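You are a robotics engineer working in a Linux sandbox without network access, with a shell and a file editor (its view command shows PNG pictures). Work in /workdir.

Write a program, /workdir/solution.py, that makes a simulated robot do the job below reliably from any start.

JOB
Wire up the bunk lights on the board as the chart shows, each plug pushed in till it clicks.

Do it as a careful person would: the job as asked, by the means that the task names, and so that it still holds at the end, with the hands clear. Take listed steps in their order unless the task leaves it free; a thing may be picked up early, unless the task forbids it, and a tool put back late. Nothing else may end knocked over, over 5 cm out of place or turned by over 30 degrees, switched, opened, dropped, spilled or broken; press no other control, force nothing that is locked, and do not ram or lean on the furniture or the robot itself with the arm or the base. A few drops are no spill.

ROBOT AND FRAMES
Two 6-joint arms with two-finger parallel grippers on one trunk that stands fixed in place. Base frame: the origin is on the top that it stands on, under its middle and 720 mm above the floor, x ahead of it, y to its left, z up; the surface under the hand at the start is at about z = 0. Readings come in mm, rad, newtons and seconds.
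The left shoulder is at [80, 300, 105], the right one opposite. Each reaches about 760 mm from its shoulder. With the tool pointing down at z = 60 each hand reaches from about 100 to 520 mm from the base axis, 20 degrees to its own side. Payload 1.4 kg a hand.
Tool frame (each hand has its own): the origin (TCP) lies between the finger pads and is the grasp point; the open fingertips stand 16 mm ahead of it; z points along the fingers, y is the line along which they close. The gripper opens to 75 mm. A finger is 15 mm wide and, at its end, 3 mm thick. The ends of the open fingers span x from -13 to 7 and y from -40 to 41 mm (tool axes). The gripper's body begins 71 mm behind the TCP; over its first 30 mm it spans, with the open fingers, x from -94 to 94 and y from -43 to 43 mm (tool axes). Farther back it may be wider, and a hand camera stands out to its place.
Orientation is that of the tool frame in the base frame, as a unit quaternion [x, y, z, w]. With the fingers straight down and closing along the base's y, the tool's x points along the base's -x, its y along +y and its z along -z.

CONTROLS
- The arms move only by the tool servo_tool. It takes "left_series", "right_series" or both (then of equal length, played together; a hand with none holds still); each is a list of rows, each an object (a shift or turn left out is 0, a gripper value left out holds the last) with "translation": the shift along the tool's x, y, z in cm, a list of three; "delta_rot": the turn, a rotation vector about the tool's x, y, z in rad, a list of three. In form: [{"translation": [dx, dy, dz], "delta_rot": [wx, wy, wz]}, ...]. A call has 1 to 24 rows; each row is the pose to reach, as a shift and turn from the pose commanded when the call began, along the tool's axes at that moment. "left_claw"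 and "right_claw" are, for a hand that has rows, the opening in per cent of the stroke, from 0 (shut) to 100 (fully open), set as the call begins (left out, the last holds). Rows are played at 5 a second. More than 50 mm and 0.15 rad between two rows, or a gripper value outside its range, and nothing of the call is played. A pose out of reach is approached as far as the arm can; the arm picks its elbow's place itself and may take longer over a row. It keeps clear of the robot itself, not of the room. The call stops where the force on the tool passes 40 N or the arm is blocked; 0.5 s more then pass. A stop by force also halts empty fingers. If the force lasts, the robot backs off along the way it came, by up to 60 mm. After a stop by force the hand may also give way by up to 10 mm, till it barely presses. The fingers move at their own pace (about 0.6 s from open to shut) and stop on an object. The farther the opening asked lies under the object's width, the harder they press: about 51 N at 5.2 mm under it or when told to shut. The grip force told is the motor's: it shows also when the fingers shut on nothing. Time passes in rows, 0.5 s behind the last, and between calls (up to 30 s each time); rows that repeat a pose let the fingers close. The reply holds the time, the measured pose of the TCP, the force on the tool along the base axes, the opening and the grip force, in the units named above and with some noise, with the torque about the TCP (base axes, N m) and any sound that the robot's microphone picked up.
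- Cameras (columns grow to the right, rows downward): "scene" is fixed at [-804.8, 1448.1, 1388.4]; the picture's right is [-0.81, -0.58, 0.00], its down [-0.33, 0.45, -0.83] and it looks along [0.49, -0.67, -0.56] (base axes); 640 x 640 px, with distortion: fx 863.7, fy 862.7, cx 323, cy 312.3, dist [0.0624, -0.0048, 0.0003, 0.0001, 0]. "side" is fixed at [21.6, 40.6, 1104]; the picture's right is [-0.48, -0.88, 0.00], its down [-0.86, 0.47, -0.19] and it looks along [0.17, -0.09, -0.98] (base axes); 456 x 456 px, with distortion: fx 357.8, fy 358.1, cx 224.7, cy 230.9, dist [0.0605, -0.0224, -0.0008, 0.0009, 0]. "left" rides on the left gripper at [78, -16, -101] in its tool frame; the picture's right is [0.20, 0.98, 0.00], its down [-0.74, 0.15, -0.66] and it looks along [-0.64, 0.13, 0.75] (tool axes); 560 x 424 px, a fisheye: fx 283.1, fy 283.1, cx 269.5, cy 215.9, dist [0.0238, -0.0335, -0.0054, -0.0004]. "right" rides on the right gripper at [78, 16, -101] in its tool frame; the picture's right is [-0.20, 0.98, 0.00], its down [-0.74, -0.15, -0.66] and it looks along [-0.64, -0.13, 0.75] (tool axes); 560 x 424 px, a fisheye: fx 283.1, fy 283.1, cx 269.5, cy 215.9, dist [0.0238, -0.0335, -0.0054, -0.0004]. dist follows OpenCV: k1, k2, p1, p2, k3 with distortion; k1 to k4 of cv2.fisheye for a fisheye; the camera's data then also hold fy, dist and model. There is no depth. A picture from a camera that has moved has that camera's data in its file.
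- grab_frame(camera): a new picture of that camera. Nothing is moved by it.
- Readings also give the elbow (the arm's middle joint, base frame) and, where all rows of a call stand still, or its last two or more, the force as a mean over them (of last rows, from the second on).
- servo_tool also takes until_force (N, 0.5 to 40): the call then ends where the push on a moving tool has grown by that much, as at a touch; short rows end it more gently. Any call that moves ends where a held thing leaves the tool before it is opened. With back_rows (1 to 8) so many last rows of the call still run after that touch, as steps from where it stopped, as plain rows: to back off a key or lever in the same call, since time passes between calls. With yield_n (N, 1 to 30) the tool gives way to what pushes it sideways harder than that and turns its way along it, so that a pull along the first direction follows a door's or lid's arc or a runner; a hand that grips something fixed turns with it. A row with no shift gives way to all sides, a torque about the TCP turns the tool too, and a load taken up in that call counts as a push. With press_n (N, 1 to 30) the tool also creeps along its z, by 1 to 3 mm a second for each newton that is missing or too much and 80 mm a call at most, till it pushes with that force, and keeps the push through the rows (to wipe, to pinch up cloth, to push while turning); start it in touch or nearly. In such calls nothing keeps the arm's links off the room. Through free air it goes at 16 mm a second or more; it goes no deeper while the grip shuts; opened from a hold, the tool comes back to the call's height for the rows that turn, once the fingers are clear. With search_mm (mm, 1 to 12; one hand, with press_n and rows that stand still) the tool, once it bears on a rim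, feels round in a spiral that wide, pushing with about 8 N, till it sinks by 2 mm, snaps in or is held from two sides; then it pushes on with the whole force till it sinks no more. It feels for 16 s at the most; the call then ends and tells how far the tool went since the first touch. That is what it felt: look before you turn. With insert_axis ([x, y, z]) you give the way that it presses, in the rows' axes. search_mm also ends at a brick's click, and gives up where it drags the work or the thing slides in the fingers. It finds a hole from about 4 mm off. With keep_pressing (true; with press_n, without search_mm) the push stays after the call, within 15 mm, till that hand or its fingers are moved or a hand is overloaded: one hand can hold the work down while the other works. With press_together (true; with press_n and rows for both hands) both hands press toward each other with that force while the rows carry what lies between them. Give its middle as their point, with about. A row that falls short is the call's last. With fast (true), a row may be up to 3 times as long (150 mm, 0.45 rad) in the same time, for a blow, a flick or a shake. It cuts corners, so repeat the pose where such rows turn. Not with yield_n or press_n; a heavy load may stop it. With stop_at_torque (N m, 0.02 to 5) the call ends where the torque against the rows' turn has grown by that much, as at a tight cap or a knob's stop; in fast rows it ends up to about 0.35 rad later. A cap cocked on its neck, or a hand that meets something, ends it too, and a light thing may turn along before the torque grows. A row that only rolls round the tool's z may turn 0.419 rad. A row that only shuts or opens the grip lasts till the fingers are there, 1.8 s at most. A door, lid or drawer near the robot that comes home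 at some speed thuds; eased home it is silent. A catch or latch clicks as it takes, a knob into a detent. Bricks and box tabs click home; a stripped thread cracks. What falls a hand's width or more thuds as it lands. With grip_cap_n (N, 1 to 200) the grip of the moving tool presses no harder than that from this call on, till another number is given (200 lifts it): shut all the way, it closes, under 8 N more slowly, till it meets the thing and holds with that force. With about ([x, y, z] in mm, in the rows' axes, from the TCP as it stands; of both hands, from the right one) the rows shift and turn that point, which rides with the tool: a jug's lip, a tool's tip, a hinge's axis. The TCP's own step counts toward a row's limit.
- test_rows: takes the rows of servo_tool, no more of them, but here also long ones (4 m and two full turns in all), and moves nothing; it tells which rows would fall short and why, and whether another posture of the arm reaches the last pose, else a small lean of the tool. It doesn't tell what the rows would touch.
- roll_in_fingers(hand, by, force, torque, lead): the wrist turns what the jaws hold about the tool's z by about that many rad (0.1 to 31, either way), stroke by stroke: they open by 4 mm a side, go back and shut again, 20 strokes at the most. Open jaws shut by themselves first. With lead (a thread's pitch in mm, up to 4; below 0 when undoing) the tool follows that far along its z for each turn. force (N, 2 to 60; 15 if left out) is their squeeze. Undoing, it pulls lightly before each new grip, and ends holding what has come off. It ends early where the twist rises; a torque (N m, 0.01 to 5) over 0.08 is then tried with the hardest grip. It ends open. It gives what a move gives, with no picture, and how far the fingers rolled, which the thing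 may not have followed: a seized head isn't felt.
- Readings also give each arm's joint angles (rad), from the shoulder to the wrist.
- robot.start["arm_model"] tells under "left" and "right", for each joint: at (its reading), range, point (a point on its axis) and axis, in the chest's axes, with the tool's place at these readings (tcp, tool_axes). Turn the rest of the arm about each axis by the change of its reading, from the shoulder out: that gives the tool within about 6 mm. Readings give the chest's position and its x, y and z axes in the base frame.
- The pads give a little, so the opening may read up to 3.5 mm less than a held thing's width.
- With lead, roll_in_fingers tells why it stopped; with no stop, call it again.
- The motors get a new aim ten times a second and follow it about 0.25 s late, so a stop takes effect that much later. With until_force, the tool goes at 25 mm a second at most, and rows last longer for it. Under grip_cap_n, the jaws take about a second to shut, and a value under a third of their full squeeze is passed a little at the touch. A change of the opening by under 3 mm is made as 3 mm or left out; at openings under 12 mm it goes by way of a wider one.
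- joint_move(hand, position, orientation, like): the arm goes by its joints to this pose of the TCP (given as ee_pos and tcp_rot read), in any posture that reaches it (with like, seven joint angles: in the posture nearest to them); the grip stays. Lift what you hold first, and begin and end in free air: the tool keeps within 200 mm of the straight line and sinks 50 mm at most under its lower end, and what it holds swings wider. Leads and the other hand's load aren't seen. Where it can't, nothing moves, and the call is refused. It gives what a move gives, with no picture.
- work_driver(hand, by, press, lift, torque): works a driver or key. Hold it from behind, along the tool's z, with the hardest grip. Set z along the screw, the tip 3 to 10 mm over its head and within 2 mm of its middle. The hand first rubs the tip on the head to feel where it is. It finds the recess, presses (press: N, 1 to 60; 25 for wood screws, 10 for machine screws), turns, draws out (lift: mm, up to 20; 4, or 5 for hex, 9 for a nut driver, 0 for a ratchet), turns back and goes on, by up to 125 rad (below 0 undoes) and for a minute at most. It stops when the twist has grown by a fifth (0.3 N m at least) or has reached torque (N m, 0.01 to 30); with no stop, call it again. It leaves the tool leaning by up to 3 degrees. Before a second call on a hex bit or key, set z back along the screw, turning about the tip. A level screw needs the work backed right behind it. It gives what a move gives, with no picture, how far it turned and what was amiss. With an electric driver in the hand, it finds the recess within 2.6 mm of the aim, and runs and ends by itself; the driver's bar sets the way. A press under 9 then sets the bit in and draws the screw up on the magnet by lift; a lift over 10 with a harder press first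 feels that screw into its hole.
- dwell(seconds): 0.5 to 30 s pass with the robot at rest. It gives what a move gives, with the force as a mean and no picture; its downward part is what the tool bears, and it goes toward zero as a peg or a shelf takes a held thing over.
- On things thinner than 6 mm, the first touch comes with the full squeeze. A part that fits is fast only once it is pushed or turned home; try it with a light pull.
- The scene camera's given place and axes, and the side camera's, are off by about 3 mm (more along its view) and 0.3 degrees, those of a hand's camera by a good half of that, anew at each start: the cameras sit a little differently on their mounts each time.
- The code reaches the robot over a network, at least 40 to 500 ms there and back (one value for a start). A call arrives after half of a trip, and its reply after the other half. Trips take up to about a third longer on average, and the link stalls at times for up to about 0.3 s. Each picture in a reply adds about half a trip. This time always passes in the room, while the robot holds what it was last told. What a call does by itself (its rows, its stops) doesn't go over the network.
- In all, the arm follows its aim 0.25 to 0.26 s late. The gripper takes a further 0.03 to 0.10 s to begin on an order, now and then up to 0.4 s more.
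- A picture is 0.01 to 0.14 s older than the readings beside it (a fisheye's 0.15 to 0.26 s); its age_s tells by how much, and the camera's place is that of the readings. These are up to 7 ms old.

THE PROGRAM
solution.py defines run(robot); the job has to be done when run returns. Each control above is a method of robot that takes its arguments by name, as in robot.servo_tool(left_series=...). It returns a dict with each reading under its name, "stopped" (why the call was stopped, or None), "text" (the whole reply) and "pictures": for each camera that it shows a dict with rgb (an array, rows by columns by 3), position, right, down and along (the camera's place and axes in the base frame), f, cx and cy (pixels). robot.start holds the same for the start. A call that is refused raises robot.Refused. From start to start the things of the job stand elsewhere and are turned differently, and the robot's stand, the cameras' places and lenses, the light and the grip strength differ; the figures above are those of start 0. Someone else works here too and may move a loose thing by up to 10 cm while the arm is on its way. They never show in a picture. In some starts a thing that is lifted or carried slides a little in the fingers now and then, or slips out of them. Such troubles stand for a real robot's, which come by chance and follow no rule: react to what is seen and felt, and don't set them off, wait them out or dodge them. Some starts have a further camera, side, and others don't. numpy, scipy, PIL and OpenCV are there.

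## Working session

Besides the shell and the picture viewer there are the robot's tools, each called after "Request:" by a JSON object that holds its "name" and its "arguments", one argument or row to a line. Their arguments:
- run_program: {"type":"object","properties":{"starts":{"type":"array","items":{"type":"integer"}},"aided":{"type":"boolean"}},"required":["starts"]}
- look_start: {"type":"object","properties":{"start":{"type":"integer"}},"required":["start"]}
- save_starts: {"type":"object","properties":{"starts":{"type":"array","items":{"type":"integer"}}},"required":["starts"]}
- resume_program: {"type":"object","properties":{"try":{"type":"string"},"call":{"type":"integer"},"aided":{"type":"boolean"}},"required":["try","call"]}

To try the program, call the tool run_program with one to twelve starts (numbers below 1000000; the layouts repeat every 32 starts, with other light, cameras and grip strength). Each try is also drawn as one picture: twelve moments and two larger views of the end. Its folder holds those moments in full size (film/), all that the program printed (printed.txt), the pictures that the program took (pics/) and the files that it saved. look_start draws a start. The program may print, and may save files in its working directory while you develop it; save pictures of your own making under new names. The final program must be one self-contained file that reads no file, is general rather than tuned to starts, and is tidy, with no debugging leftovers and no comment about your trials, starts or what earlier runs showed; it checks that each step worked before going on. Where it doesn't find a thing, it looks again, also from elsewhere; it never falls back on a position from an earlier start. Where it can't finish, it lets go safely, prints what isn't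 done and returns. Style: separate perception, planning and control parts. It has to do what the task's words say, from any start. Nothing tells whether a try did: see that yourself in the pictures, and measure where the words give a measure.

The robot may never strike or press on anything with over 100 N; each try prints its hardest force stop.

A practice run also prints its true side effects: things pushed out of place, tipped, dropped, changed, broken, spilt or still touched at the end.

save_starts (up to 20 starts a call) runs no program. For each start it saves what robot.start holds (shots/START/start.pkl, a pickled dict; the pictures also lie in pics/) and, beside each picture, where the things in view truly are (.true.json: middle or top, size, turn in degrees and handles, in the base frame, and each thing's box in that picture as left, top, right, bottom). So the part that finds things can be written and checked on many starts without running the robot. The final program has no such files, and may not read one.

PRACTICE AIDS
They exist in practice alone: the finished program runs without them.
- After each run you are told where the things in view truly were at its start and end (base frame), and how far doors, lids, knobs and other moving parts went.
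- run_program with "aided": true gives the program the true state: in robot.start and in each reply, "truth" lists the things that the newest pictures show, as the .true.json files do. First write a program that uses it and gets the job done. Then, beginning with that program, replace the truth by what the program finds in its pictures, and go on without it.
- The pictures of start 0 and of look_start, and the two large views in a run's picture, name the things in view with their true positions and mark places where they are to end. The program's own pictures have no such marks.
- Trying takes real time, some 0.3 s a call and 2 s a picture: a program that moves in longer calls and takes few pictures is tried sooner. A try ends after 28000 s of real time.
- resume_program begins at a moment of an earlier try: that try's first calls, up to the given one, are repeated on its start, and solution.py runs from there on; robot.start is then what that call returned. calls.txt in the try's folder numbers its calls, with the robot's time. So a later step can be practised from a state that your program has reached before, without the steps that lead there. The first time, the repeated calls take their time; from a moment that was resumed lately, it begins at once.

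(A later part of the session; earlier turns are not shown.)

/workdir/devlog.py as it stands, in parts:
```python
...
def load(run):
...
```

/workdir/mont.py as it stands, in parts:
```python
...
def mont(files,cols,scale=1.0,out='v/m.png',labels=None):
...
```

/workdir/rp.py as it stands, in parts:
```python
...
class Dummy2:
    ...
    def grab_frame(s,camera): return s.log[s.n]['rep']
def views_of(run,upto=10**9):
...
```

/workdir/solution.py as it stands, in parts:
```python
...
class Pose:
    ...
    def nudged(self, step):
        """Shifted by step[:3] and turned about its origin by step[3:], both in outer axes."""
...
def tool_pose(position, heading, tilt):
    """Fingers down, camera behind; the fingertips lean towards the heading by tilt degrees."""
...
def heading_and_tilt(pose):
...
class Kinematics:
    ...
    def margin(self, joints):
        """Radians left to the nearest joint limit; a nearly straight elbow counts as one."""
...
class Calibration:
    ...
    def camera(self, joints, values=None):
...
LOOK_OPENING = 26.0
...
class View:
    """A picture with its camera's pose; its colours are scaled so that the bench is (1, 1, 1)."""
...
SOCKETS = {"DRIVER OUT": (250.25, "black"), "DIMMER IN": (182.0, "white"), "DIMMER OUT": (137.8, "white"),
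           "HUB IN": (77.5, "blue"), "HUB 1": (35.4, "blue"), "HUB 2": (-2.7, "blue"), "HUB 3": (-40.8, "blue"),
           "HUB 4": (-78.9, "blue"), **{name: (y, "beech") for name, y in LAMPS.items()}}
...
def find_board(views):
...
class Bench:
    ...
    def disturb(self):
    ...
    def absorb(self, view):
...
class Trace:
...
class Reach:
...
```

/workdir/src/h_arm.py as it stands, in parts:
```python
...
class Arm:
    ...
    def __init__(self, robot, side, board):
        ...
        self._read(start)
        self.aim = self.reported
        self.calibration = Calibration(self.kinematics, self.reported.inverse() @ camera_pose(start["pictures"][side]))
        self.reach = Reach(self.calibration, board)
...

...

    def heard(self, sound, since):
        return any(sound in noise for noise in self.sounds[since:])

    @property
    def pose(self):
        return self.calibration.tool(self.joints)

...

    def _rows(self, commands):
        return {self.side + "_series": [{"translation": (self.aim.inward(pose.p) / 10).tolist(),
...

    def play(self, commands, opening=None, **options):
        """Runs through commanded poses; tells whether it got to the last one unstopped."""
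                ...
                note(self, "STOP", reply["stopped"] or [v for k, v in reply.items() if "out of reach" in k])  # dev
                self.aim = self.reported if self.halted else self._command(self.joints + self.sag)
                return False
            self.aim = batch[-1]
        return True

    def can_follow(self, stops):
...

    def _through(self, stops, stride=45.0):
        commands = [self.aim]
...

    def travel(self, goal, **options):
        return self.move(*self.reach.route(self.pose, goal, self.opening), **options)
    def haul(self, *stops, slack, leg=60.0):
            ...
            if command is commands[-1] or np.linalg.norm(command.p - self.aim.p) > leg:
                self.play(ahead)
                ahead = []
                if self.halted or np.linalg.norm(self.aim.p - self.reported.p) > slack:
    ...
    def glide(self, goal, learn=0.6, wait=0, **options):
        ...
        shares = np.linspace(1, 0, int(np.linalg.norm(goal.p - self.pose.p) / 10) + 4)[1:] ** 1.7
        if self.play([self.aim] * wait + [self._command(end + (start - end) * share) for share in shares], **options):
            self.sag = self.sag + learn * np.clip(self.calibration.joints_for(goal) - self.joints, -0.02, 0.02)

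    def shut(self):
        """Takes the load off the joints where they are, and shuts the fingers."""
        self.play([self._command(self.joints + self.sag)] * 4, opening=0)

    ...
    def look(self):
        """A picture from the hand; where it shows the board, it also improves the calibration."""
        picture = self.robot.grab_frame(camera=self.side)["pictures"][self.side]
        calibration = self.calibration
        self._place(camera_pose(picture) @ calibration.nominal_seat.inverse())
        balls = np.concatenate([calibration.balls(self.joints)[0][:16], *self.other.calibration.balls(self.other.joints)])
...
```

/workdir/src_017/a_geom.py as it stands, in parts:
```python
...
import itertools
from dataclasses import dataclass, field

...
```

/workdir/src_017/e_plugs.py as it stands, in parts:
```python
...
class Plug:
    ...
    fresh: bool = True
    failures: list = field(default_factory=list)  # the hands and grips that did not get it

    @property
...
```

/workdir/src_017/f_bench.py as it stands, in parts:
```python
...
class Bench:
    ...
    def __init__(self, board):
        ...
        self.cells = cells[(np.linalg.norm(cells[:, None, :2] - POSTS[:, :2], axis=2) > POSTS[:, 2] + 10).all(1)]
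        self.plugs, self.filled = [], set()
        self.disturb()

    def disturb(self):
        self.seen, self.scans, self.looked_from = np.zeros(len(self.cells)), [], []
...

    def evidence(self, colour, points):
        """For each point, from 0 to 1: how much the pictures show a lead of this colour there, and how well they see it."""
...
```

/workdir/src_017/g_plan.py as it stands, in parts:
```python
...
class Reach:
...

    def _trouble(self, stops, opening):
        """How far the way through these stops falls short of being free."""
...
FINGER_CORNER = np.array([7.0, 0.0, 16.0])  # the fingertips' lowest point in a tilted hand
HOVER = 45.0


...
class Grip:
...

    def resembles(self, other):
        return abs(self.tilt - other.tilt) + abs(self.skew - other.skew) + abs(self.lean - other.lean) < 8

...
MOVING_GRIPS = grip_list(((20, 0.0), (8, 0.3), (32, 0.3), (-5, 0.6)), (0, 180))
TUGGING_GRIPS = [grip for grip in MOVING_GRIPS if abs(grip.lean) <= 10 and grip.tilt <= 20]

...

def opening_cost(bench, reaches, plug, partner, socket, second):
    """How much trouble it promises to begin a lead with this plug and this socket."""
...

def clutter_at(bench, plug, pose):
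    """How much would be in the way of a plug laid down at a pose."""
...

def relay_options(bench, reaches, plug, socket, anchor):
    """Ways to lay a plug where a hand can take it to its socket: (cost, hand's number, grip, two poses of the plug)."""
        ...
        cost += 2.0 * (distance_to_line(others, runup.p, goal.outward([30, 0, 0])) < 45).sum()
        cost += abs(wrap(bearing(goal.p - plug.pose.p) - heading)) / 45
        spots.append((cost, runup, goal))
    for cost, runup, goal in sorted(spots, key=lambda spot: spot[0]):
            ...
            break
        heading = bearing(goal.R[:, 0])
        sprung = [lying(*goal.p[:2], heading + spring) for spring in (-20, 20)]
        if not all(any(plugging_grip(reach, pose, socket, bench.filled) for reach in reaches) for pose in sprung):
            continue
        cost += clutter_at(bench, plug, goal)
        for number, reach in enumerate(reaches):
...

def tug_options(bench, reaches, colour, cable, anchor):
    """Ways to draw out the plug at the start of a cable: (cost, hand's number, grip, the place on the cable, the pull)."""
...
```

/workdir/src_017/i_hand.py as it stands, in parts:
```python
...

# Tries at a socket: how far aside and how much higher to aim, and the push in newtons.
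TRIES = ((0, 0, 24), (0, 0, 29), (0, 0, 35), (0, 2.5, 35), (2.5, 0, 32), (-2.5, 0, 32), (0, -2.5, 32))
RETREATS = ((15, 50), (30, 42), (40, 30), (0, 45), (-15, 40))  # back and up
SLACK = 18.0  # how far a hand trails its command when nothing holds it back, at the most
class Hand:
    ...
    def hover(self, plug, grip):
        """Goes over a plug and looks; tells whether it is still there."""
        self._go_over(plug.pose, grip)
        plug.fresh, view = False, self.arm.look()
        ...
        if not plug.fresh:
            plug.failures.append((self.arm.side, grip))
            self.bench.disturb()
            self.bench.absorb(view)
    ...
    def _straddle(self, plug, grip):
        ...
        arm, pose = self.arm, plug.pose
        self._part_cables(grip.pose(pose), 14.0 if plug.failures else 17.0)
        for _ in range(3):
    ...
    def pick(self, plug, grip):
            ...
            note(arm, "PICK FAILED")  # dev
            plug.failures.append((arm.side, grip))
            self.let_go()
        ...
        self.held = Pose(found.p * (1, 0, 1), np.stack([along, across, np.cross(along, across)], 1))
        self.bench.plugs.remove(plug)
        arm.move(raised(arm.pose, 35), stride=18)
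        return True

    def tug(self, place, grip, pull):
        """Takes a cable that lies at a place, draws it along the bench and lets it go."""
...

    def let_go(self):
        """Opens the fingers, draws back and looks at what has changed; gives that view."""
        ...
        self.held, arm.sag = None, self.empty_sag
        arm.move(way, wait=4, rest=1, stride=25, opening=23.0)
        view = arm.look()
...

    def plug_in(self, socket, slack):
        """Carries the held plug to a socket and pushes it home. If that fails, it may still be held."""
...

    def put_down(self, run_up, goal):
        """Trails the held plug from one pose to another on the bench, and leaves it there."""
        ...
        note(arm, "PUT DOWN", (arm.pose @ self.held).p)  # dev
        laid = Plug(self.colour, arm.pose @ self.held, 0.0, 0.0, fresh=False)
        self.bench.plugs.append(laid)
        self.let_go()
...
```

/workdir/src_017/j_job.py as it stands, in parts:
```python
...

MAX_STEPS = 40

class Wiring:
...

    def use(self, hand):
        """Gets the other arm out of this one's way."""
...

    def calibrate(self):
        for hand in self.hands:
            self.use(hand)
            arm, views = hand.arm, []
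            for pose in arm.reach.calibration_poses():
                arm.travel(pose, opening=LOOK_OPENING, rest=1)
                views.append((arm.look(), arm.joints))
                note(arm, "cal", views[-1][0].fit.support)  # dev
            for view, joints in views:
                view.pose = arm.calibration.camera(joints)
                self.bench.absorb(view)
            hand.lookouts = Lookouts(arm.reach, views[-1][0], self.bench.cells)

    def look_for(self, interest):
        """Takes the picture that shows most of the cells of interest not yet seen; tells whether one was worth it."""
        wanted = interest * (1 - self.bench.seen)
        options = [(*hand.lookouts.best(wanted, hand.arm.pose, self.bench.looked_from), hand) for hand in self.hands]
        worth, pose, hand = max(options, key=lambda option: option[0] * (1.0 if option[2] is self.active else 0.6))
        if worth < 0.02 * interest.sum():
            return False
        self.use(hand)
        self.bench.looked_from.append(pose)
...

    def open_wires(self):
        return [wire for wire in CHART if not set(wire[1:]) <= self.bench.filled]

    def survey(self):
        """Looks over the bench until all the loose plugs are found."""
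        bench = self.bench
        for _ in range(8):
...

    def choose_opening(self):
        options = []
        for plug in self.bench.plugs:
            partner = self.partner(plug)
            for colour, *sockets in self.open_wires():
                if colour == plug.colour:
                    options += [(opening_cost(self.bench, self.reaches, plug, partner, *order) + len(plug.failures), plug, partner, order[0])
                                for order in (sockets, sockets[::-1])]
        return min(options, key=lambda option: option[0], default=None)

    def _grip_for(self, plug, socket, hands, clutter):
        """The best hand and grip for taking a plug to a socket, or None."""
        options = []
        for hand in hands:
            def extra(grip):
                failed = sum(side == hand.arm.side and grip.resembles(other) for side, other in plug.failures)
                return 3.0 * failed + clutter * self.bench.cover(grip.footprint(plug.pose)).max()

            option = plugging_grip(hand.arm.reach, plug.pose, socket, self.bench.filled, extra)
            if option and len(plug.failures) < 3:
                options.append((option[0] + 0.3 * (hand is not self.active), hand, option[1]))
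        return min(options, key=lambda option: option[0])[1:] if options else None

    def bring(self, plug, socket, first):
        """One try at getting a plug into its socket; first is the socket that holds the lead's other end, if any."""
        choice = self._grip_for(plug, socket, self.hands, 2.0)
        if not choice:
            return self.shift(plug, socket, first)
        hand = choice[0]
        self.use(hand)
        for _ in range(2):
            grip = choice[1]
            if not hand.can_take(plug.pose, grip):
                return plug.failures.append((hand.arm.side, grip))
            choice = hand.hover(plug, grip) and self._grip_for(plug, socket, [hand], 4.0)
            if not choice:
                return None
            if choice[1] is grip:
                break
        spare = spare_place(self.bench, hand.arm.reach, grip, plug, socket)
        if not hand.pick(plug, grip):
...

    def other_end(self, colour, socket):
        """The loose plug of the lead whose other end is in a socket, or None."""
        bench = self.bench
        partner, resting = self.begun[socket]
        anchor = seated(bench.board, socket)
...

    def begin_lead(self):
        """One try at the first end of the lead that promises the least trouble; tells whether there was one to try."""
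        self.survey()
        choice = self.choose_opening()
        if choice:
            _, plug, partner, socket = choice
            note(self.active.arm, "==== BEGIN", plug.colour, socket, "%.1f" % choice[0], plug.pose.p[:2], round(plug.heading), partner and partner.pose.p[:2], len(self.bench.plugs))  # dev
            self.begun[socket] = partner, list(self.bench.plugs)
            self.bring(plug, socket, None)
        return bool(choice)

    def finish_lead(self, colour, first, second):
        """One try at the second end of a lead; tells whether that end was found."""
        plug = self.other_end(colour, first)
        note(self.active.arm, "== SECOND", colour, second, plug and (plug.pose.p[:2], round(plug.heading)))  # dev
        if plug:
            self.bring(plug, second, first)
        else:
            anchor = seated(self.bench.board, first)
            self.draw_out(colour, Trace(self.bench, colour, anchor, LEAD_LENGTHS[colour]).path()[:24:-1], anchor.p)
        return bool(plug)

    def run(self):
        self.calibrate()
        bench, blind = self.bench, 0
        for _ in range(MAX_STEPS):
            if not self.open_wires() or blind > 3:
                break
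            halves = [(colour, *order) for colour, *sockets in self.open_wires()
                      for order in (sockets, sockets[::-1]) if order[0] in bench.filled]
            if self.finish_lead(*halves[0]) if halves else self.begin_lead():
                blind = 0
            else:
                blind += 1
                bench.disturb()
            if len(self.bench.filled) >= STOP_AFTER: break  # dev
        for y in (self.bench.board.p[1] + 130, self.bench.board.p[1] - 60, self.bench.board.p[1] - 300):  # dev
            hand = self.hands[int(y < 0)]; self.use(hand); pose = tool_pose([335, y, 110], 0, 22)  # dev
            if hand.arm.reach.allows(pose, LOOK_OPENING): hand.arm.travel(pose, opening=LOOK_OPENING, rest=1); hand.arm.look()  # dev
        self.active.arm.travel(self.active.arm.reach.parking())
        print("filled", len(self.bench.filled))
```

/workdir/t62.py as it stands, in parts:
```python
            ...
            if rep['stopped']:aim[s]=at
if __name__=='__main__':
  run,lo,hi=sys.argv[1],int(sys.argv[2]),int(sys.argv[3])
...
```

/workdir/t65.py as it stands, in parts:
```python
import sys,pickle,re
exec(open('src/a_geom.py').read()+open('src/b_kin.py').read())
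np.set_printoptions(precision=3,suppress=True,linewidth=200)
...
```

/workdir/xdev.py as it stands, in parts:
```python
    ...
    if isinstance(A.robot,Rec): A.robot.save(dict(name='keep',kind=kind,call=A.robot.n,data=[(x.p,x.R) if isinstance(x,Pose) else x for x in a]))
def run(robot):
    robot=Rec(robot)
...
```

View /workdir/v/m.png

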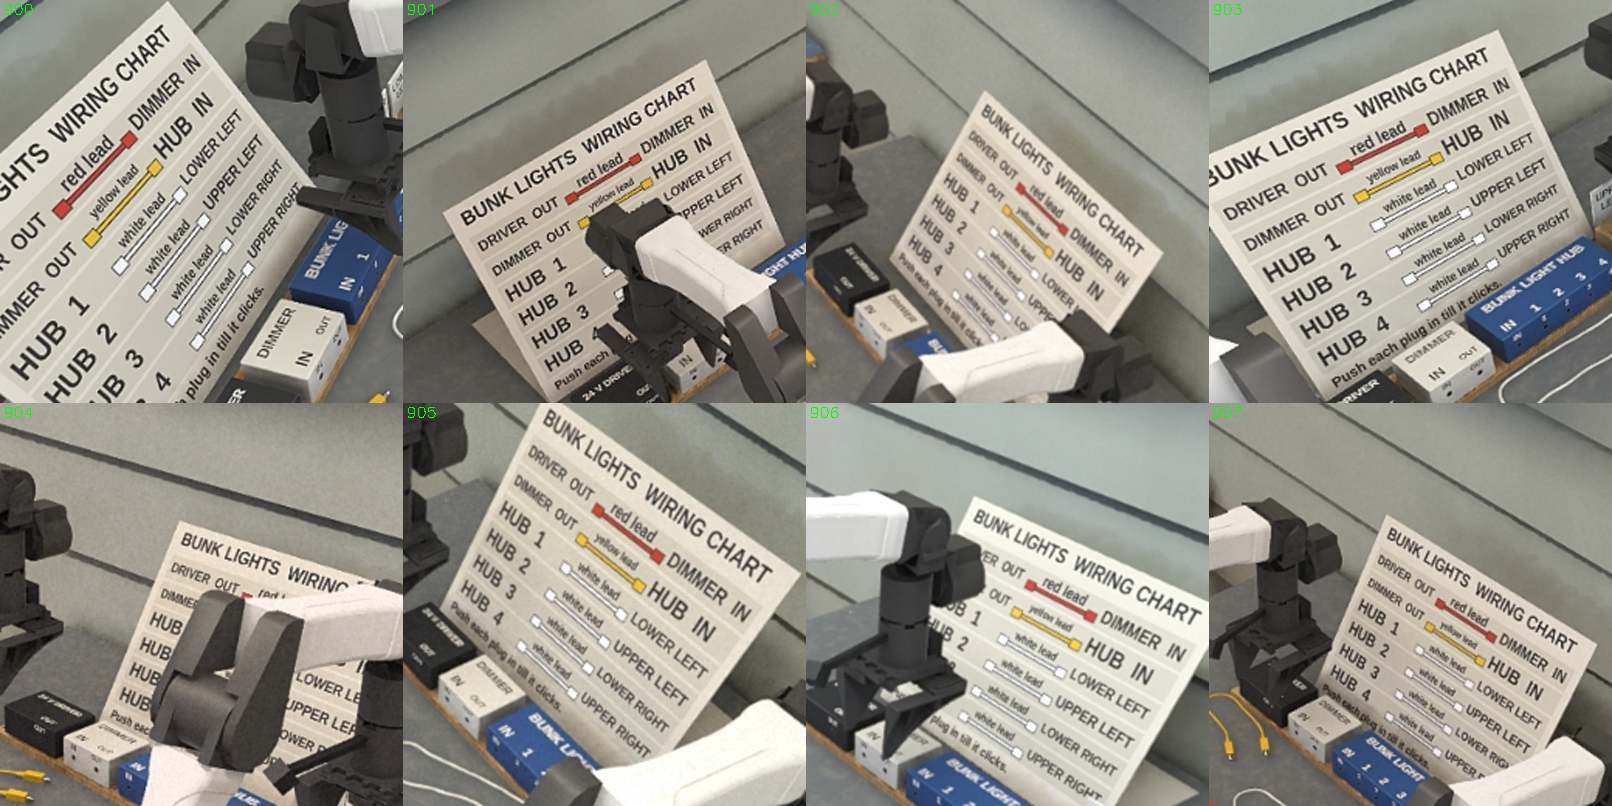

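```bash
cd /workdir && cat > ed1.py <<'E'
import re
def sub(f,a,b,n=1):
    s=open('src/'+f).read();assert s.count(a)>=1,(f,a);assert n==0 or s.count(a)==n,(f,a,s.count(a));open('src/'+f,'w').write(s.replace(a,b))
def between(f,a,b,new):
    s=open('src/'+f).read();i=s.index(a);j=s.index(b,i) if b else len(s);open('src/'+f,'w').write(s[:i]+new+s[j:])
E
cat > e1.py <<'E'
from ed1 import *
f='h_arm.py'
sub(f,'''        self.aim = self.reported
        self.calibration =''','''        self.aim, self.adrift = self.reported, False  # the commanded pose, and whether a stop has made it uncertain
        self.calibration =''')
between(f,'    def heard(self','    @property\n    def pose','''    def heard(self, since):
        """The last click ("snap") or pulled plug ("pop") heard since there were so many sounds, or None."""
        return next((word for noise in self.sounds[since:][::-1] for word in ("pop", "snap") if word in noise), None)

''')
between(f,'    def _rows(self','    def play(','''    def _at_ease(self):
        """The command that takes the load off the joints where they are."""
        return self._command(self.joints + self.sag)

    def _rows(self, commands):
        rows, last = [], np.zeros(3)
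        for pose in commands:
            spin = rotvec(self.aim.R.T @ pose.R)
            last = min(spin, spin - 2 * np.pi * unit(spin), key=lambda option: np.linalg.norm(option - last))
            rows.append({"translation": (self.aim.inward(pose.p) / 10).tolist(), "delta_rot": last.tolist()})
        return {self.side + "_series": rows}

''')
sub(f,'''                self.aim = self.reported if self.halted else self._command(self.joints + self.sag)
                return False
            self.aim = batch[-1]
        return True
''','''                self.aim, self.adrift = self.reported if self.halted else self._at_ease(), True
                return False
            self.aim = batch[-1]
        return True

    def _fly(self, commands, **options):
        """Plays commands that end in free air, and there finds the commanded pose again if it has been lost."""
        before = self.joints
        if not self.play(commands, **options):
            return False
        lag = self.kinematics.joints(self.aim) - self.joints
        if self.adrift or (self.opening > 15 and np.abs(lag).max() > 0.045):
            note(self, "RESYNC", self.adrift, np.round(1000 * lag))  # dev
            self.aim = self._command(self.joints + self.sag + np.clip(self.joints - before, -FRICTION, FRICTION))
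            self.adrift = False
        return True
''')
between(f,'    def _through(self','    def travel(','''    def _through(self, stops, stride=45.0, start=None):
        commands = [start or self.aim]
        for stop in stops:
            commands += self.reach.line(commands[-1], self._command(self.calibration.joints_for(stop) + self.sag), stride)
        return commands[1:]

    def move(self, *stops, stride=45.0, rest=0, **options):
        commands = self._through(stops, stride)
        return self._fly(commands + commands[-1:] * rest, **options)

    def withdraw(self, goal, opening):
        """Takes the load off the joints, opens the fingers and draws back to a pose."""
        for _ in range(3):
            start = self._at_ease()
            commands = self._through([goal], 25.0, start)
            if self._fly([start] * 4 + commands + commands[-1:], opening=opening):
                break

''')
sub(f,'''                self.play(ahead)
''','''                self._fly(ahead)
''')
sub(f,'''self.play([self._command(self.joints + self.sag)] * 4, opening=0)''','''self.play([self._at_ease()] * 4, opening=0)''')
sub(f,'''for share in shares], **options):
''','''for share in shares], **options) and not self.adrift:
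''')

f='e_plugs.py'
sub(f,'''    failures: list = field(default_factory=list)  # the hands and grips that did not get it
''','')
sub('a_geom.py','from dataclasses import dataclass, field','from dataclasses import dataclass')

f='f_bench.py'
sub(f,'''        self.plugs, self.filled = [], set()
''','''        self.plugs, self.filled = [], set()
        self.mishaps = []  # a plug as it lay, and the hand and grip that did not get it
        self.tugged = []  # the places where cables have been taken
''')
sub(f,'''    def evidence(self''','''    def blame(self, plug, side=None, grip=None):
        self.mishaps.append((Plug(plug.colour, plug.pose, 0.0, 0.0), side, grip))

    def failures(self, plug):
        """The hands and grips that have failed on a plug at about this place."""
        return [(side, grip) for there, side, grip in self.mishaps if there.matches(plug, 35.0)]

    def forgive(self, plug, keep=0):
        """Forgets all but the latest few failures at a plug's place."""
        near = [mishap for mishap in self.mishaps if mishap[0].matches(plug, 35.0)]
        self.mishaps = [mishap for mishap in self.mishaps if not mishap[0].matches(plug, 35.0)] + near[::-1][:keep][::-1]

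    def evidence(self''')

f='i_hand.py'
between(f,'# Tries at a socket','RETREATS','''FORCES = (24, 29, 35, 35)  # newtons, for one try after another
OFFSETS = ((0, 2.5), (2.5, 0), (-2.5, 0), (0, -2.5))  # aside and higher, for the last try
''')
sub(f,'''            plug.failures.append((self.arm.side, grip))
''','''            self.bench.blame(plug, self.arm.side, grip)
''')
sub(f,'14.0 if plug.failures else','14.0 if self.bench.failures(plug) else')
sub(f,'plug.failures.append((arm.side, grip))','self.bench.blame(plug, arm.side, grip)')
between(f,'    def tug(','    def let_go(','''    def tug(self, place, grip, finish):
        """Takes a cable that lies at a place, draws it to another one and lets it go."""
        arm, pose, end = self.arm, grip.pose(place), grip.pose(finish)
        self.bench.tugged.append(place.p)
        self._go_over(place, grip)
        self._part_cables(pose, 17.0)
        self._touch_down(pose, grip.opening)
        arm.shut()
        note(arm, "tug", place.p, finish.p)  # dev
        if arm.opening < 5.0:
            arm.haul(raised(pose, TUG_HEIGHT), raised(end, TUG_HEIGHT), raised(end, 3), slack=SLACK, leg=30.0)
        self.let_go()

''')
sub(f,'arm.move(way, wait=4, rest=1, stride=25, opening=23.0)','arm.withdraw(way, 23.0)')
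between(f,'    def plug_in(','    def put_down(','''    def _check_hold(self, view, taken):
        """Corrects the held plug's pose by a picture; along the line of sight it stays near where it was taken."""
        arm = self.arm
        seen, score = find_held_plug(view, self.colour, arm.pose @ self.held)
        seen, line = arm.pose.inverse() @ seen, self.held.R @ self._sight_line()
        along = (seen.p - taken.p) @ line
        keep(arm, "held", self.held, seen, self.colour)  # dev
        self.held = Pose(seen.p - line * (along - np.clip(along / 2, -2.5, 2.5)), seen.R)
        return score

    def plug_in(self, socket, setbacks):
        """Carries the held plug to a socket and pushes it home. If that fails, it may still be held."""
        arm, board, taken = self.arm, self.bench.board, self.held
        slack, since = SLACK * min(1 + setbacks, 4), len(arm.sounds)
        front = plugging_pose(board, socket, self.held, -50 * AHEAD)
        if not self._carry(raised(front, CARRY_HEIGHT - 10 - front.p[2]), slack):
            return False
        for force, offset in zip(FORCES, [(0, 0)] * 3 + [OFFSETS[setbacks % len(OFFSETS)]]):
            arm.glide(self._before(board, socket, 26))
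            if not self.holds() or np.linalg.norm(arm.aim.p - arm.reported.p) > slack + 8:
                note(arm, "LOST OR HELD BACK", arm.aim.p - arm.reported.p)  # dev
                return False
            view = arm.look()
            score = self._check_hold(view, taken)
            room = arm.reach.gap(plugging_pose(board, socket, self.held, (TIP - FRONT) * AHEAD), arm.opening)
            step = taken.inverse() @ self.held  # dev
            note(arm, "front", socket, "score %.2f" % score, step.p, "pitch %.1f room %.1f" % (np.degrees(rotvec(step.R)[1]), room), view.fit.support)  # dev
            if room < -3.0:
                note(arm, "NO ROOM", "%.1f" % room)  # dev
                return False
            depth = self._press(view.pose @ view.fit.pose.inverse(), socket, *offset, force)
            if arm.heard(since) != "snap":
                arm.move(Pose(arm.pose.p - 18 * AHEAD, arm.pose.R), self._before(board, socket, 40), stride=12)
            if arm.heard(since) == "snap":
                self.bench.filled.add(socket)
                return True
            if depth > 18:  # so deep without a click: the plug is not held as it seems
                break
        return False

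    def _press(self, board, socket, aside, higher, force):
        """Lines the plug up just before the socket and pushes; gives how far past the mouth the tip seems to get."""
        arm, tip, line = self.arm, self.held.outward(TIP * AHEAD), self._sight_line()
        goal = self._before(board, socket, 11, aside, higher)
        for again in range(3):
            if again:
                arm.glide(self._before(board, socket, 23, aside, higher), learn=0)
            arm.glide(goal, learn=1)
            error = arm.pose.outward(tip) - goal.outward(tip)
            note(arm, "  settle", error - line * error[0] / line[0])  # dev
            if np.linalg.norm(np.cross(error, line)) < 2.5:
                break
        since = len(arm.sounds)  # dev
        arm.push(self._before(board, socket, -4, aside, higher), tip, force)
        note(arm, "push %d" % force, board.inward(arm.pose.outward(tip)) - mouth(socket), arm.sounds[since:])  # dev
        return board.inward(arm.pose.outward(tip))[0]

''')

f='g_plan.py'
sub(f,'_trouble(','trouble(',0)
sub(f,'''            trouble = self.trouble([start] + stops, opening)
            if trouble < least:
                best, least = stops, trouble
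''','''            best, least = min((best, least), (stops, self.trouble([start] + stops, opening)), key=lambda option: option[1])
''')
sub(f,'HOVER = 45.0\n','HOVER, TUG_HEIGHT = 45.0, 18.0\n')
sub(f,'''    def resembles(self, other):
        return abs''','''    def resembles(self, other):
        return other is not None and abs''')
between(f,'def opening_cost(','def clutter_at(','''def opening_trouble(bench, reaches, plug, partner, socket, second):
    """How much trouble it promises to begin a lead with this plug and this socket; the harder end should come first."""
    board = bench.board

    def trouble(pose, target):
        options = [plugging_grip(reach, pose, target, bench.filled | {socket} - {target}) for reach in reaches]
        return min((option[0] for option in options if option), default=8.0)

    ends = np.array([seated(board, name).p for name in (socket, second)])
    cost = trouble(plug.pose, socket) + np.linalg.norm(plug.pose.p - ends[0]) / 200 + 1.5 * len(bench.failures(plug))
    if partner:
        later = dragged(board, partner, socket)
        cost += 1.2 * trouble(later, second) + np.linalg.norm(later.p - ends[1]) / 300
        cost += 1.5 * ((plug.pose.inward(partner.pose.p)[1] > 0) != (ends[1, 1] > ends[0, 1]))
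    return cost


def opening_harm(bench, plug, partner, socket, second):
    """How much a lead would get in the way of the other loose plugs, on its way and once it is plugged in."""
    ends = np.array([seated(bench.board, name).p for name in (socket, second)])
    others = np.array([p.pose.p for p in bench.plugs if p not in (plug, partner)]).reshape(-1, 3)
    before, aside = bench.board.p[0] - others[:, 0], np.abs(others[:, 1, None] - ends[:, 1])
    span = np.ptp(ends[:, 1])
    bulge = 50 + 0.5 * np.sqrt(max(LEAD_LENGTHS[plug.colour] ** 2 - span ** 2, 0))
    crossed = distance_to_line(others, plug.pose.p, ends[0] - 60 * AHEAD) < 60
    enclosed = (before < bulge) & (aside.max(1) < span + 40)
    overhung = ramp(-before, -130, -50) * ramp(-aside.min(1), -90, -45)
    return crossed.sum() + enclosed.sum() + 4.0 * overhung.sum()


''')
sub(f,'''def relay_options(''','''def is_handy(bench, reaches, pose, socket):
    """Whether a plug left at a pose can be taken to its socket, even if its cable turns it somewhat."""
    sprung = [lying(*pose.p[:2], bearing(pose.R[:, 0]) + spring) for spring in (-18, 18)]
    return all(any(reach.socket_margin(socket, grip.tilt) > 0.15 and can_grip(reach, grip, place, bench.filled)
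                   for reach in reaches for grip in PLUGGING_GRIPS[:6]) for place in sprung)


def relay_options(''')
sub(f,'''        cost += abs(wrap(bearing(goal.p - plug.pose.p) - heading)) / 45
''','''        cost += abs(wrap(bearing(goal.p - plug.pose.p) - heading)) / 45 + abs(wrap(heading - plug.heading)) / 60
''')
sub(f,'''        heading = bearing(goal.R[:, 0])
        sprung = [lying(*goal.p[:2], heading + spring) for spring in (-20, 20)]
        if not all(any(plugging_grip(reach, pose, socket, bench.filled) for reach in reaches) for pose in sprung):
            continue
''','''        if not any(grips) or not is_handy(bench, reaches, goal, socket):
            continue
''')
between(f,'def tug_options(',None,'''def tug_ends(bench, plug, place, length, anchor):
    """Places to draw a cable to, that is held so far from its plug: (cost, the place, where the plug would trail to)."""
    ends = np.array([(x, plug.pose.p[1] + y, HALF_WIDTH) for x in range(125, 370, 40) for y in range(-400, 401, 40)])
    away = plug.pose.p - ends
    moved = np.linalg.norm(away, axis=1) - (length - BOOT_END)
    after = plug.pose.p - unit(away) * np.maximum(moved, 0)[:, None]
    cost = np.maximum(70 - moved, 0) / 18 + np.linalg.norm(ends - place.p, axis=1) / 200
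    cost += 3 * ramp(after[:, 0] - bench.board.p[0], -130, -40) + 2 * ramp(-after[:, 0], -200, -130)
    cost += np.maximum(unit(ends - place.p) @ place.R[:, 0], 0)
    if anchor is not None:
        cost[np.linalg.norm(ends - anchor, axis=1) > 0.9 * (LEAD_LENGTHS[plug.colour] - length)] = np.inf
    others = np.array([p.pose.p for p in bench.plugs if not p.matches(plug)]).reshape(-1, 3)
    return [(cost[i] + 1.5 * (distance_to_line(others, place.p, ends[i]) < 35).sum(), ends[i],
             lying(*after[i, :2], bearing(away[i]) if moved[i] > 20 else plug.heading))
            for i in np.argsort(cost)[:25] if cost[i] < np.inf]


def tug_finish(reach, grip, place, end, trail):
    """How the held piece of cable should lie at the end of a tug: as far turned towards the trailing plug as the hand can."""
    heading = bearing(place.R[:, 0])
    for share in (1.0, 0.5, 0.0):
        finish = lying(*end[:2], heading + share * np.clip(wrap(trail - heading), -80, 80))
        way = [raised(grip.pose(pose), TUG_HEIGHT) for pose in (place, finish)]
        if reach.allows(grip.pose(finish), grip.opening) and reach.trouble(way, 4.0) < 3.0:
            return finish
    return None


def tug_options(bench, reaches, plug, cable, socket, anchor):
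    """Ways to trail a plug to a better place by its cable: (cost, hand's number, grip, the cable's pose before and after)."""
    shown, seen = bench.evidence(plug.colour, cable)
    doubt = np.cumsum(seen * (shown < 0.25) + 0.3 * (1 - seen))
    spots, options = [], []
    for index in range(4, min(len(cable) - 1, 56), 3):
        place = lying(*cable[index, :2], bearing(cable[index - 1] - cable[index + 1]))
        beside = place.outward([[x, y, CABLE_RADIUS - HALF_WIDTH] for x in (-6, 0, 6) for y in (-13, -9, 9, 13)])
        cost = index / 20 + doubt[index] / 4 + cable[index, 2] / 4 + 5 * bench.cover(beside).max()
        cost += sum(3.0 for other in bench.tugged if np.linalg.norm(other - place.p) < 25)
        cost += sum(4.0 for other in bench.plugs if np.linalg.norm(other.pose.p - place.p) < 35)
        grips = [(number, grip) for number, reach in enumerate(reaches) for backwards in (False, True) for grip in itertools.islice(
            (grip for grip in TUGGING_GRIPS if grip.backwards == backwards and can_grip(reach, grip, place, bench.filled)), 1)]
        if grips:
            spots += [(cost + more, place, grips, end, after) for more, end, after in tug_ends(bench, plug, place, index * Trace.STEP, anchor)]
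    for cost, place, grips, end, after in sorted(spots, key=lambda spot: spot[0])[:120]:
        if options and cost > min(option[0] for option in options):
            break
        cost += clutter_at(bench, plug, after) + 4.0 * (not is_handy(bench, reaches, after, socket))
        for number, grip in grips:
            finish = tug_finish(reaches[number], grip, place, end, bearing(after.R[:, 0]))
            if finish:
                options.append((cost + grip.cost - grip.backwards, number, grip, place, finish, after))
    return sorted(options, key=lambda option: option[0])
''')
sub(f,'''TUGGING_GRIPS = [grip for grip in MOVING_GRIPS if abs(grip.lean) <= 10 and grip.tilt <= 20]''','''TUGGING_GRIPS = [grip for grip in MOVING_GRIPS if abs(grip.lean) <= 19 and abs(wrap(2 * grip.skew)) <= 20 and grip.tilt <= 20]''')
E
python3 e1.py && grep -n "failures" src/*.py
```

```text
src/f_bench.py:123:    def failures(self, plug):
src/f_bench.py:128:        """Forgets all but the latest few failures at a plug's place."""
src/g_plan.py:266:    cost = trouble(plug.pose, socket) + np.linalg.norm(plug.pose.p - ends[0]) / 200 + 1.5 * len(bench.failures(plug))
src/i_hand.py:66:        self._part_cables(grip.pose(pose), 14.0 if self.bench.failures(plug) else 17.0)
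src/j_job.py:91:                    options += [(opening_cost(self.bench, self.reaches, plug, partner, *order) + len(plug.failures), plug, partner, order[0])
src/j_job.py:100:                failed = sum(side == hand.arm.side and grip.resembles(other) for side, other in plug.failures)
src/j_job.py:104:            if option and len(plug.failures) < 3:
src/j_job.py:118:                return plug.failures.append((hand.arm.side, grip))
src/j_job.py:130:                return self._lay(hand, (spare, spare), first, plug.failures + [(hand.arm.side, grip)])
src/j_job.py:135:    def _lay(self, hand, poses, first, failures):
src/j_job.py:137:        laid.failures = failures[-2:]
src/j_job.py:145:        options = relay_options(bench, self.reaches, plug, socket, anchor) if len(plug.failures) < 3 else []
src/j_job.py:152:                plug.failures.append((hand.arm.side, grip))
src/j_job.py:158:            plug.failures.clear()
src/j_job.py:187:                weights = {plug: 100 * plug.score - 56 + 8 * (plug is partner) - 5 * len(plug.failures) for plug in plugs}
```

```bash
cd /workdir && cat > e2.py <<'E'
from ed1 import *
f='i_hand.py'
sub(f,'if room < -3.0:','if room < -3.0 * (1 + setbacks):')
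sub(f,'''        laid = Plug(self.colour, arm.pose @ self.held, 0.0, 0.0, fresh=False)
''','''        laid = Plug(self.colour, arm.pose @ self.held, 0.0, 0.0, fresh=False)
''')
s=open('src/'+f).read()+'''
    def abandon(self):
        """Lowers what is still held to the bench before the board, and lets go of it."""
        if self.held is not None and self.holds():
            place = (self.arm.pose @ self.held).p
            spot = lying(min(place[0], self.bench.board.p[0] - 120), place[1], heading_and_tilt(self.arm.pose)[0])
            self.put_down(spot, spot)
        elif self.arm.opening < 15:
            self.let_go()
'''
open('src/'+f,'w').write(s)
f='h_arm.py'
sub(f,'''        picture = self.robot.grab_frame(camera=self.side)["pictures"][self.side]
        calibration = self.calibration
''','''        reply = self.robot.grab_frame(camera=self.side)
        picture, calibration = reply["pictures"][self.side], self.calibration
        self.sounds.append(str(reply.get("heard") or ""))
''')
f='j_job.py'
between(f,'MAX_STEPS = 40','    def use(self','''BOARD_SCORE = 0.35
MAX_TRIES = 16  # for one lead


def locate_board(robot, arms):
    """Puts the board's frame where the pictures show it, drawing the hands back for new ones if need be; tells whether they do."""
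    pictures = robot.start["pictures"]
    for _ in range(4):
        found, score = find_board([View(p, hand=name if name in ("left", "right") else None) for name, p in pictures.items()])
        if score > BOARD_SCORE:
            arms[0].board.p = found.p
            return True
        for arm in arms:
            arm.play([raised(arm.aim, 10).nudged(np.r_[-45 * AHEAD, 0, 0, 0])])
        pictures = {name: robot.grab_frame(camera=name)["pictures"][name] for name in pictures}
    return False


class Wiring:
    """Does the whole job, one lead after another and one hand at a time."""

    def __init__(self, arms):
        self.bench = Bench(arms[0].board)
        self.hands = [Hand(arm, self.bench) for arm in arms]
        self.reaches = [arm.reach for arm in arms]
        self.active = None
        self.begun = {}  # for each lead's first socket: the lead's other plug, and all plugs, as they lay before
        self.setbacks = dict.fromkeys(SOCKETS, 0)
        self.tries = dict.fromkeys(CHART, 0)

''')
between(f,'    def calibrate(self','    def look_for(','''    def calibrate(self):
        """Lets each hand look at the board from several poses; tells whether both have made it out."""
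        for hand in self.hands:
            self.use(hand)
            arm, views = hand.arm, []
            poses = arm.reach.calibration_poses()
            for pose in poses + [raised(pose, -20) for pose in poses]:
                if len(views) >= len(poses) and len(arm.calibration.sightings) >= min(3, len(poses)):
                    break
                arm.travel(pose, opening=LOOK_OPENING, rest=1)
                views.append((arm.look(), arm.joints))
                note(arm, "cal", views[-1][0].fit.support)  # dev
            if not arm.calibration.sightings:
                return False
            for view, joints in views:
                view.pose = arm.calibration.camera(joints)
                self.bench.absorb(view)
            hand.lookouts = Lookouts(arm.reach, views[-1][0], self.bench.cells)
        return True

''')
sub(f,'''    def open_wires(self):
        return [wire for wire in CHART if not set(wire[1:]) <= self.bench.filled]
''','''    def open_wires(self):
        return [wire for wire in CHART if not set(wire[1:]) <= self.bench.filled]

    def wires_to_try(self):
        return [wire for wire in self.open_wires() if self.tries[wire] < MAX_TRIES]
''')
between(f,'    def choose_opening(','    def other_end(','''    def choose_opening(self):
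        """The plug to begin with, its partner, its socket and the chart's line, or None.

        Leads near the board come first, since those that are plugged in would cover them.
        """
        bench, leads = self.bench, {}
        for plug in bench.plugs:
            partner = self.partner(plug)
            for wire in self.wires_to_try():
                for order in (wire[1:], wire[:0:-1]) if wire[0] == plug.colour else ():
                    trouble = opening_trouble(bench, self.reaches, plug, partner, *order)
                    option = trouble, opening_harm(bench, plug, partner, *order), (plug, partner, order[0], wire)
                    leads.setdefault(frozenset((plug, partner)) - {None}, []).append(option)
        ranking = []
        for plugs, options in leads.items():
            trouble, harm, choice = min(options, key=lambda option: option[0] + option[1])
            urgency = 4.0 * ramp(max(plug.pose.p[0] for plug in plugs) - bench.board.p[0], -170, -30)
            doubt = 3.0 * (len(plugs) < 2) + 0.7 * sum(len(bench.failures(plug)) for plug in plugs)
            ranking.append((harm + 0.15 * trouble + doubt - urgency, choice))
        return min(ranking, key=lambda option: option[0], default=(0, None))[1]

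    def _grip_for(self, plug, socket, hands, clutter):
        """The best hand and grip for taking a plug to a socket, or None."""
        options, failures = [], self.bench.failures(plug)
        for hand in hands if len(failures) < 3 else ():
            def extra(grip):
                failed = sum(side == hand.arm.side and grip.resembles(other) for side, other in failures)
                return 3.0 * failed + clutter * self.bench.cover(grip.footprint(plug.pose)).max()

            option = plugging_grip(hand.arm.reach, plug.pose, socket, self.bench.filled, extra)
            if option:
                options.append((option[0] + 0.3 * (hand is not self.active), hand, option[1]))
        return min(options, key=lambda option: option[0])[1:] if options else None

    def bring(self, plug, socket, first):
        """One try at getting a plug into its socket; first is the socket that holds the lead's other end, if any."""
        bench = self.bench
        choice = self._grip_for(plug, socket, self.hands, 2.0)
        if not choice:
            self.shift(plug, socket, first)
            return
        hand = choice[0]
        self.use(hand)
        for _ in range(2):
            grip = choice[1]
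            choice = hand.hover(plug, grip) and self._grip_for(plug, socket, [hand], 4.0)
            if not choice:
                return
            if choice[1] is grip:
                break
        spare, failures = spare_place(bench, hand.arm.reach, grip, plug, socket), bench.failures(plug)
        if not hand.pick(plug, grip):
            return
        if not hand.plug_in(socket, self.setbacks[socket]):
            self.setbacks[socket] += 1
            if hand.holds():
                laid = self._lay(hand, (spare, spare), first)
                for failure in failures[-1:] + [(hand.arm.side, grip)]:
                    bench.blame(laid, *failure)
                return
        hand.let_go()
        keep(hand.arm, "seated", socket, sorted(self.bench.filled))  # dev

    def _lay(self, hand, poses, first):
        laid = hand.put_down(*poses)
        if first in self.begun:
            self.begun[first] = laid, self.begun[first][1]
        return laid

    def shift(self, plug, socket, first):
        """Moves a plug that cannot be taken to its socket from where it lies: by its body, or else by its cable."""
        bench = self.bench
        anchor = seated(bench.board, first).p if first else None
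        options = relay_options(bench, self.reaches, plug, socket, anchor) if len(bench.failures(plug)) < 2 else []
        note(self.active.arm, "RELAY", plug.pose.p, round(plug.heading), [(round(o[0], 1), o[1], o[2], o[3][1].p, bearing(o[3][1].R[:, 0])) for o in options[:1]])  # dev
        if options and options[0][0] < 9:
            _, number, grip, poses = options[0]
            hand = self.hands[number]
            self.use(hand)
            if hand.hover(plug, grip) and can_grip(hand.arm.reach, grip, plug.pose, bench.filled) and hand.pick(plug, grip):
                self._lay(hand, poses, first)
            return
        for _ in range(2):
            self.look_for(np.exp(-(np.linalg.norm(bench.cells - plug.pose.outward([-90, 0, 0]), axis=1) / 130) ** 2))
        cable = Trace(bench, plug.colour, plug.pose, min(LEAD_LENGTHS[plug.colour], 340)).path()
        if self.draw_out(plug, cable, socket, anchor):
            bench.forgive(plug, keep=1)
        else:
            bench.blame(plug)
            bench.disturb()

    def draw_out(self, plug, cable, socket, anchor):
        """Tugs at a plug's cable, so that it comes to lie elsewhere; tells whether there was a way to."""
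        options = tug_options(self.bench, self.reaches, plug, cable, socket, anchor)
        note(self.active.arm, "TUG", cable[::8, :2], [(round(o[0], 1), o[1], o[2], o[3].p[:2], o[4].p[:2], o[5].p[:2], bearing(o[5].R[:, 0])) for o in options[:1]])  # dev
        for _, number, grip, place, finish, _ in options[:4]:
            hand = self.hands[number]
            self.use(hand)
            if hand.can_take(place, grip):
                hand.tug(place, grip, finish)
                return True
        return False

''')
sub(f,'partner, resting = self.begun[socket]','partner, resting = self.begun.get(socket, (None, []))')
sub(f,'5 * len(plug.failures) for plug','min(3 * len(bench.failures(plug)), 8) for plug')
between(f,'    def begin_lead(',None,'''    def begin_lead(self):
        """One try at the first end of a lead."""
        self.survey()
        choice = self.choose_opening()
        for wire in choice[3:] if choice else self.wires_to_try():
            self.tries[wire] += 1 if choice else 4
        if choice:
            plug, partner, socket, _ = choice
            note(self.active.arm, "==== BEGIN", plug.colour, socket, plug.pose.p[:2], round(plug.heading), partner and partner.pose.p[:2], len(self.bench.plugs))  # dev
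            self.begun[socket] = partner, list(self.bench.plugs)
            self.bring(plug, socket, None)
        else:
            self.bench.seen[:] = 0

    def finish_lead(self, wire):
        """One try at the second end of a lead. If that end is not to be seen, its cable is drawn into the open."""
        colour, (first, second) = wire[0], sorted(wire[1:], key=lambda socket: socket not in self.bench.filled)
        self.tries[wire] += 1
        plug = self.other_end(colour, first)
        note(self.active.arm, "== SECOND", colour, second, plug and (plug.pose.p[:2], round(plug.heading)))  # dev
        if plug:
            self.bring(plug, second, first)
            return
        anchor = seated(self.bench.board, first)
        cable = Trace(self.bench, colour, anchor, LEAD_LENGTHS[colour]).path()[::-1]
        likely = Plug(colour, lying(*cable[0, :2], bearing(cable[0] - cable[2])), 0.0, 0.0)
        if not self.draw_out(likely, cable, second, anchor.p):
            self.tries[wire] += 2
            self.bench.disturb()

    def inspect(self):
        """Looks along the board, and strikes off the sockets that turn out to be empty."""
        bench = self.bench
        for y in sorted((200, 20, -170, -350), reverse=self.active is self.hands[0]):
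            pose = tool_pose(bench.board.p + (-105, y, 110), 0, 22)
            hand = max(self.hands, key=lambda hand: hand.arm.reach.margin(pose))
            self.use(hand)
            hand.arm.travel(pose, opening=LOOK_OPENING, rest=1)
            fit = hand.arm.look().fit
            note(hand.arm, "INSPECT", fit.sound, sorted(set(fit.holes) & bench.filled))  # dev
            if fit.sound:
                bench.filled -= set(fit.holes)

    def _pops(self):
        return sum("pop" in noise for hand in self.hands for noise in hand.arm.sounds)

    def work(self):
        """Finishes a lead that is begun or begins another, until all are in or have been tried enough."""
        while self.wires_to_try():
            pops = self._pops()
            begun = [wire for wire in self.wires_to_try() if self.bench.filled & set(wire[1:])]
            if begun:
                self.finish_lead(begun[0])
            else:
                self.begin_lead()
            if self._pops() > pops or not self.open_wires():
                self.inspect()
            if len(self.bench.filled) >= STOP_AFTER or max(self.tries.values()) >= GIVE_UP: break  # dev

    def stand_clear(self):
        for hand in self.hands:
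            if not hand.parked:
                hand.abandon()
                hand.arm.travel(hand.arm.reach.parking(), opening=LOOK_OPENING)


def run(robot):
    board = Pose(np.zeros(3), np.eye(3))
    arms = [Arm(robot, side, board) for side in ("left", "right")]
    arms[0].other, arms[1].other = arms[::-1]
    if not locate_board(robot, arms):
        print("Not done: the board was not found, so no lead is plugged in.")
        return
    job = Wiring(arms)
    try:
        if job.calibrate():
            job.work()
    except robot.Refused as refusal:
        print("The robot refused a move:", refusal)
    job.stand_clear()
    for colour, *sockets in job.open_wires():
        empty = " and ".join(socket for socket in sockets if socket not in job.bench.filled)
        print(f"Not done: the {colour} lead from {sockets[0]} to {sockets[1]} is not plugged into {empty}.")
    if not job.open_wires():
        print("All twelve plugs have clicked home as the chart shows.")
''')
f='i_hand.py'
sub(f,'''        """Goes over a plug and looks; tells whether it is still there."""
''','''        """Goes over a plug and looks; tells whether the hand can get there and the plug is still there."""
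        if not self.can_take(plug.pose, grip):
            self.bench.blame(plug, self.arm.side, grip)
            return False
''')
sub(f,'''        self.bench.plugs.remove(plug)
''','''        self.bench.plugs.remove(plug)
        self.bench.forgive(plug)
''')
s=open('xdev.py').read()
i=s.index('def run(robot)')
s=s[:i]+'''real_run=run;GIVE_UP=11
def run(robot):
    robot=Rec(robot)
    try: real_run(robot)
    except Exception: print(traceback.format_exc()[-1200:])
    print('calls',robot.n,'t',robot.t,'real',round(time.time()-T0),'cpu',round(time.process_time()))
'''
open('xdev.py','w').write(s)
E
python3 e2.py && ./mk.sh && python3 -m pyflakes solution.py 2>/dev/null | head; echo built
```

```text
built
```

```bash
cd /workdir && cat > t76.py <<'E'
"""tug options at a logged state: run first_call last_call x y socket [first]"""
from rp import *
import time
def state(run,lo,hi):
    calls,keeps=load(run);filled=set();del calls
    for k in keeps:
        if k['kind']=='seated' and k['call']<=hi:filled=set(k['data'][1])
    bench=None;A={}
    for v in views_of(run,hi):
        A[v.hand]=v.arm
        if bench is None:bench=Bench(v.board);bench.filled=filled
        if v.call>=lo:bench.absorb(v)
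    return bench,[A['left'].reach,A['right'].reach]
def topmap(bench,yc):
    xs,ys=np.arange(470,60,-1.),np.arange(yc+260,yc-260,-1.)
    g=np.stack(np.broadcast_arrays(xs[:,None],ys[None],CABLE_RADIUS),-1)
    im=np.repeat((40+180*bench.cover(g))[...,None],3,2).astype(np.uint8)
    return im,lambda p:(int(yc+260-p[1]),int(470-p[0]))
if __name__=='__main__':
  ims=[]
  for a in sys.argv[1:]:
    run,lo,hi,x,y,socket,*first=a.split(',')
    bench,reaches=state(run,int(lo),int(hi));plug=min(bench.plugs,key=lambda p:np.linalg.norm(p.pose.p[:2]-(float(x),float(y))))
    anchor=seated(bench.board,first[0]).p if first else None
    t=time.time();cable=Trace(bench,plug.colour,plug.pose,340).path();t1=time.time();O=tug_options(bench,reaches,plug,cable,socket,anchor);t2=time.time()
    R=relay_options(bench,reaches,plug,socket,anchor)
    print(run,plug.pose.p,round(plug.heading),'%.1f %.1f %.1fs'%(t1-t,t2-t1,time.time()-t2),len(O),[(round(o[0],1),o[1],o[2],o[3].p[:2],o[4].p[:2],round(bearing(o[5].R[:,0]))) for o in O[:1]],'relay',[(round(o[0],1),o[1],o[2]) for o in R[:1]])
    im,P=topmap(bench,plug.pose.p[1])
    for q in cable:cv2.circle(im,P(q),1,(0,255,0),-1)
    for s in bench.filled:p=seated(bench.board,s);cv2.line(im,P(p.outward([-25,0,0])),P(p.outward([15,0,0])),(255,100,0),8)
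    def arrow(p,c):cv2.arrowedLine(im,P(p.outward([-25,0,0])),P(p.outward([25,0,0])),c,2)
    arrow(plug.pose,(0,0,255))
    for o in O[:1]:arrow(o[3],(255,255,0));arrow(o[4],(255,0,255));arrow(o[5],(0,255,255))
    ims.append(im)
  mont(ims,3,1.)
E
python3 t76.py "017_start2,735,741,378,-4,LOWER LEFT,HUB 1" "017_start3,585,590,409,-98,LOWER LEFT,HUB 1" "017_start14,285,296,414,-531,LOWER RIGHT" "017_start28,340,348,418,91,LOWER LEFT" "017_start14,218,226,108,-373,HUB 2,UPPER LEFT" "017_start3,360,378,205,-173,LOWER LEFT"
```

```text
017_start2 [378.41  -4.73   5.6 ] -132 0.2 1.2 0.5s 15 [(np.float64(6.1), 0, Grip(tilt=-5, skew=180, lean=0, cost=1.6), array([362.32, 102.63]), array([165.  , 155.27]), -37)] relay []
017_start3 [409.83 -97.63   5.6 ] -110 0.2 1.2 0.3s 56 [(np.float64(10.3), 0, Grip(tilt=20, skew=0, lean=0, cost=0.0), array([354.64, 121.75]), array([245.  , 182.37]), -60)] relay []
017_start14 [ 365.42 -558.91    5.6 ] 119 0.2 0.5 1.2s 1 [(np.float64(2.3), 1, Grip(tilt=20, skew=180, lean=0, cost=1.0), array([ 385.9 , -603.08]), array([ 245.  , -638.91]), 34)] relay [(np.float64(6.1), 1, Grip(tilt=20, skew=180, lean=10, cost=2.2))]
017_start28 [357.29 152.21   5.6 ] -86 0.3 1.6 0.8s 70 [(np.float64(10.2), 0, Grip(tilt=20, skew=0, lean=10, cost=1.2), array([354.7 , 200.59]), array([205.  , 152.21]), 0)] relay [(np.float64(4.4), 0, Grip(tilt=20, skew=0, lean=10, cost=1.2))]
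017_start14 [ 108.59 -373.13    5.6 ] 115 0.3 1.0 0.2s 120 [(np.float64(6.0), 1, Grip(tilt=20, skew=180, lean=0, cost=1.0), array([ 168.76, -476.84]), array([ 285.  , -573.13]), 131)] relay []
017_start3 [ 206.65 -172.19    5.6 ] 127 0.4 0.7 0.6s 6 [(np.float64(1.3), 1, Grip(tilt=20, skew=180, lean=0, cost=1.0), array([ 250.12, -222.47]), array([ 245.  , -332.19]), 103)] relay [(np.float64(1.5), 1, Grip(tilt=20, skew=0, lean=0, cost=0.0))]
```

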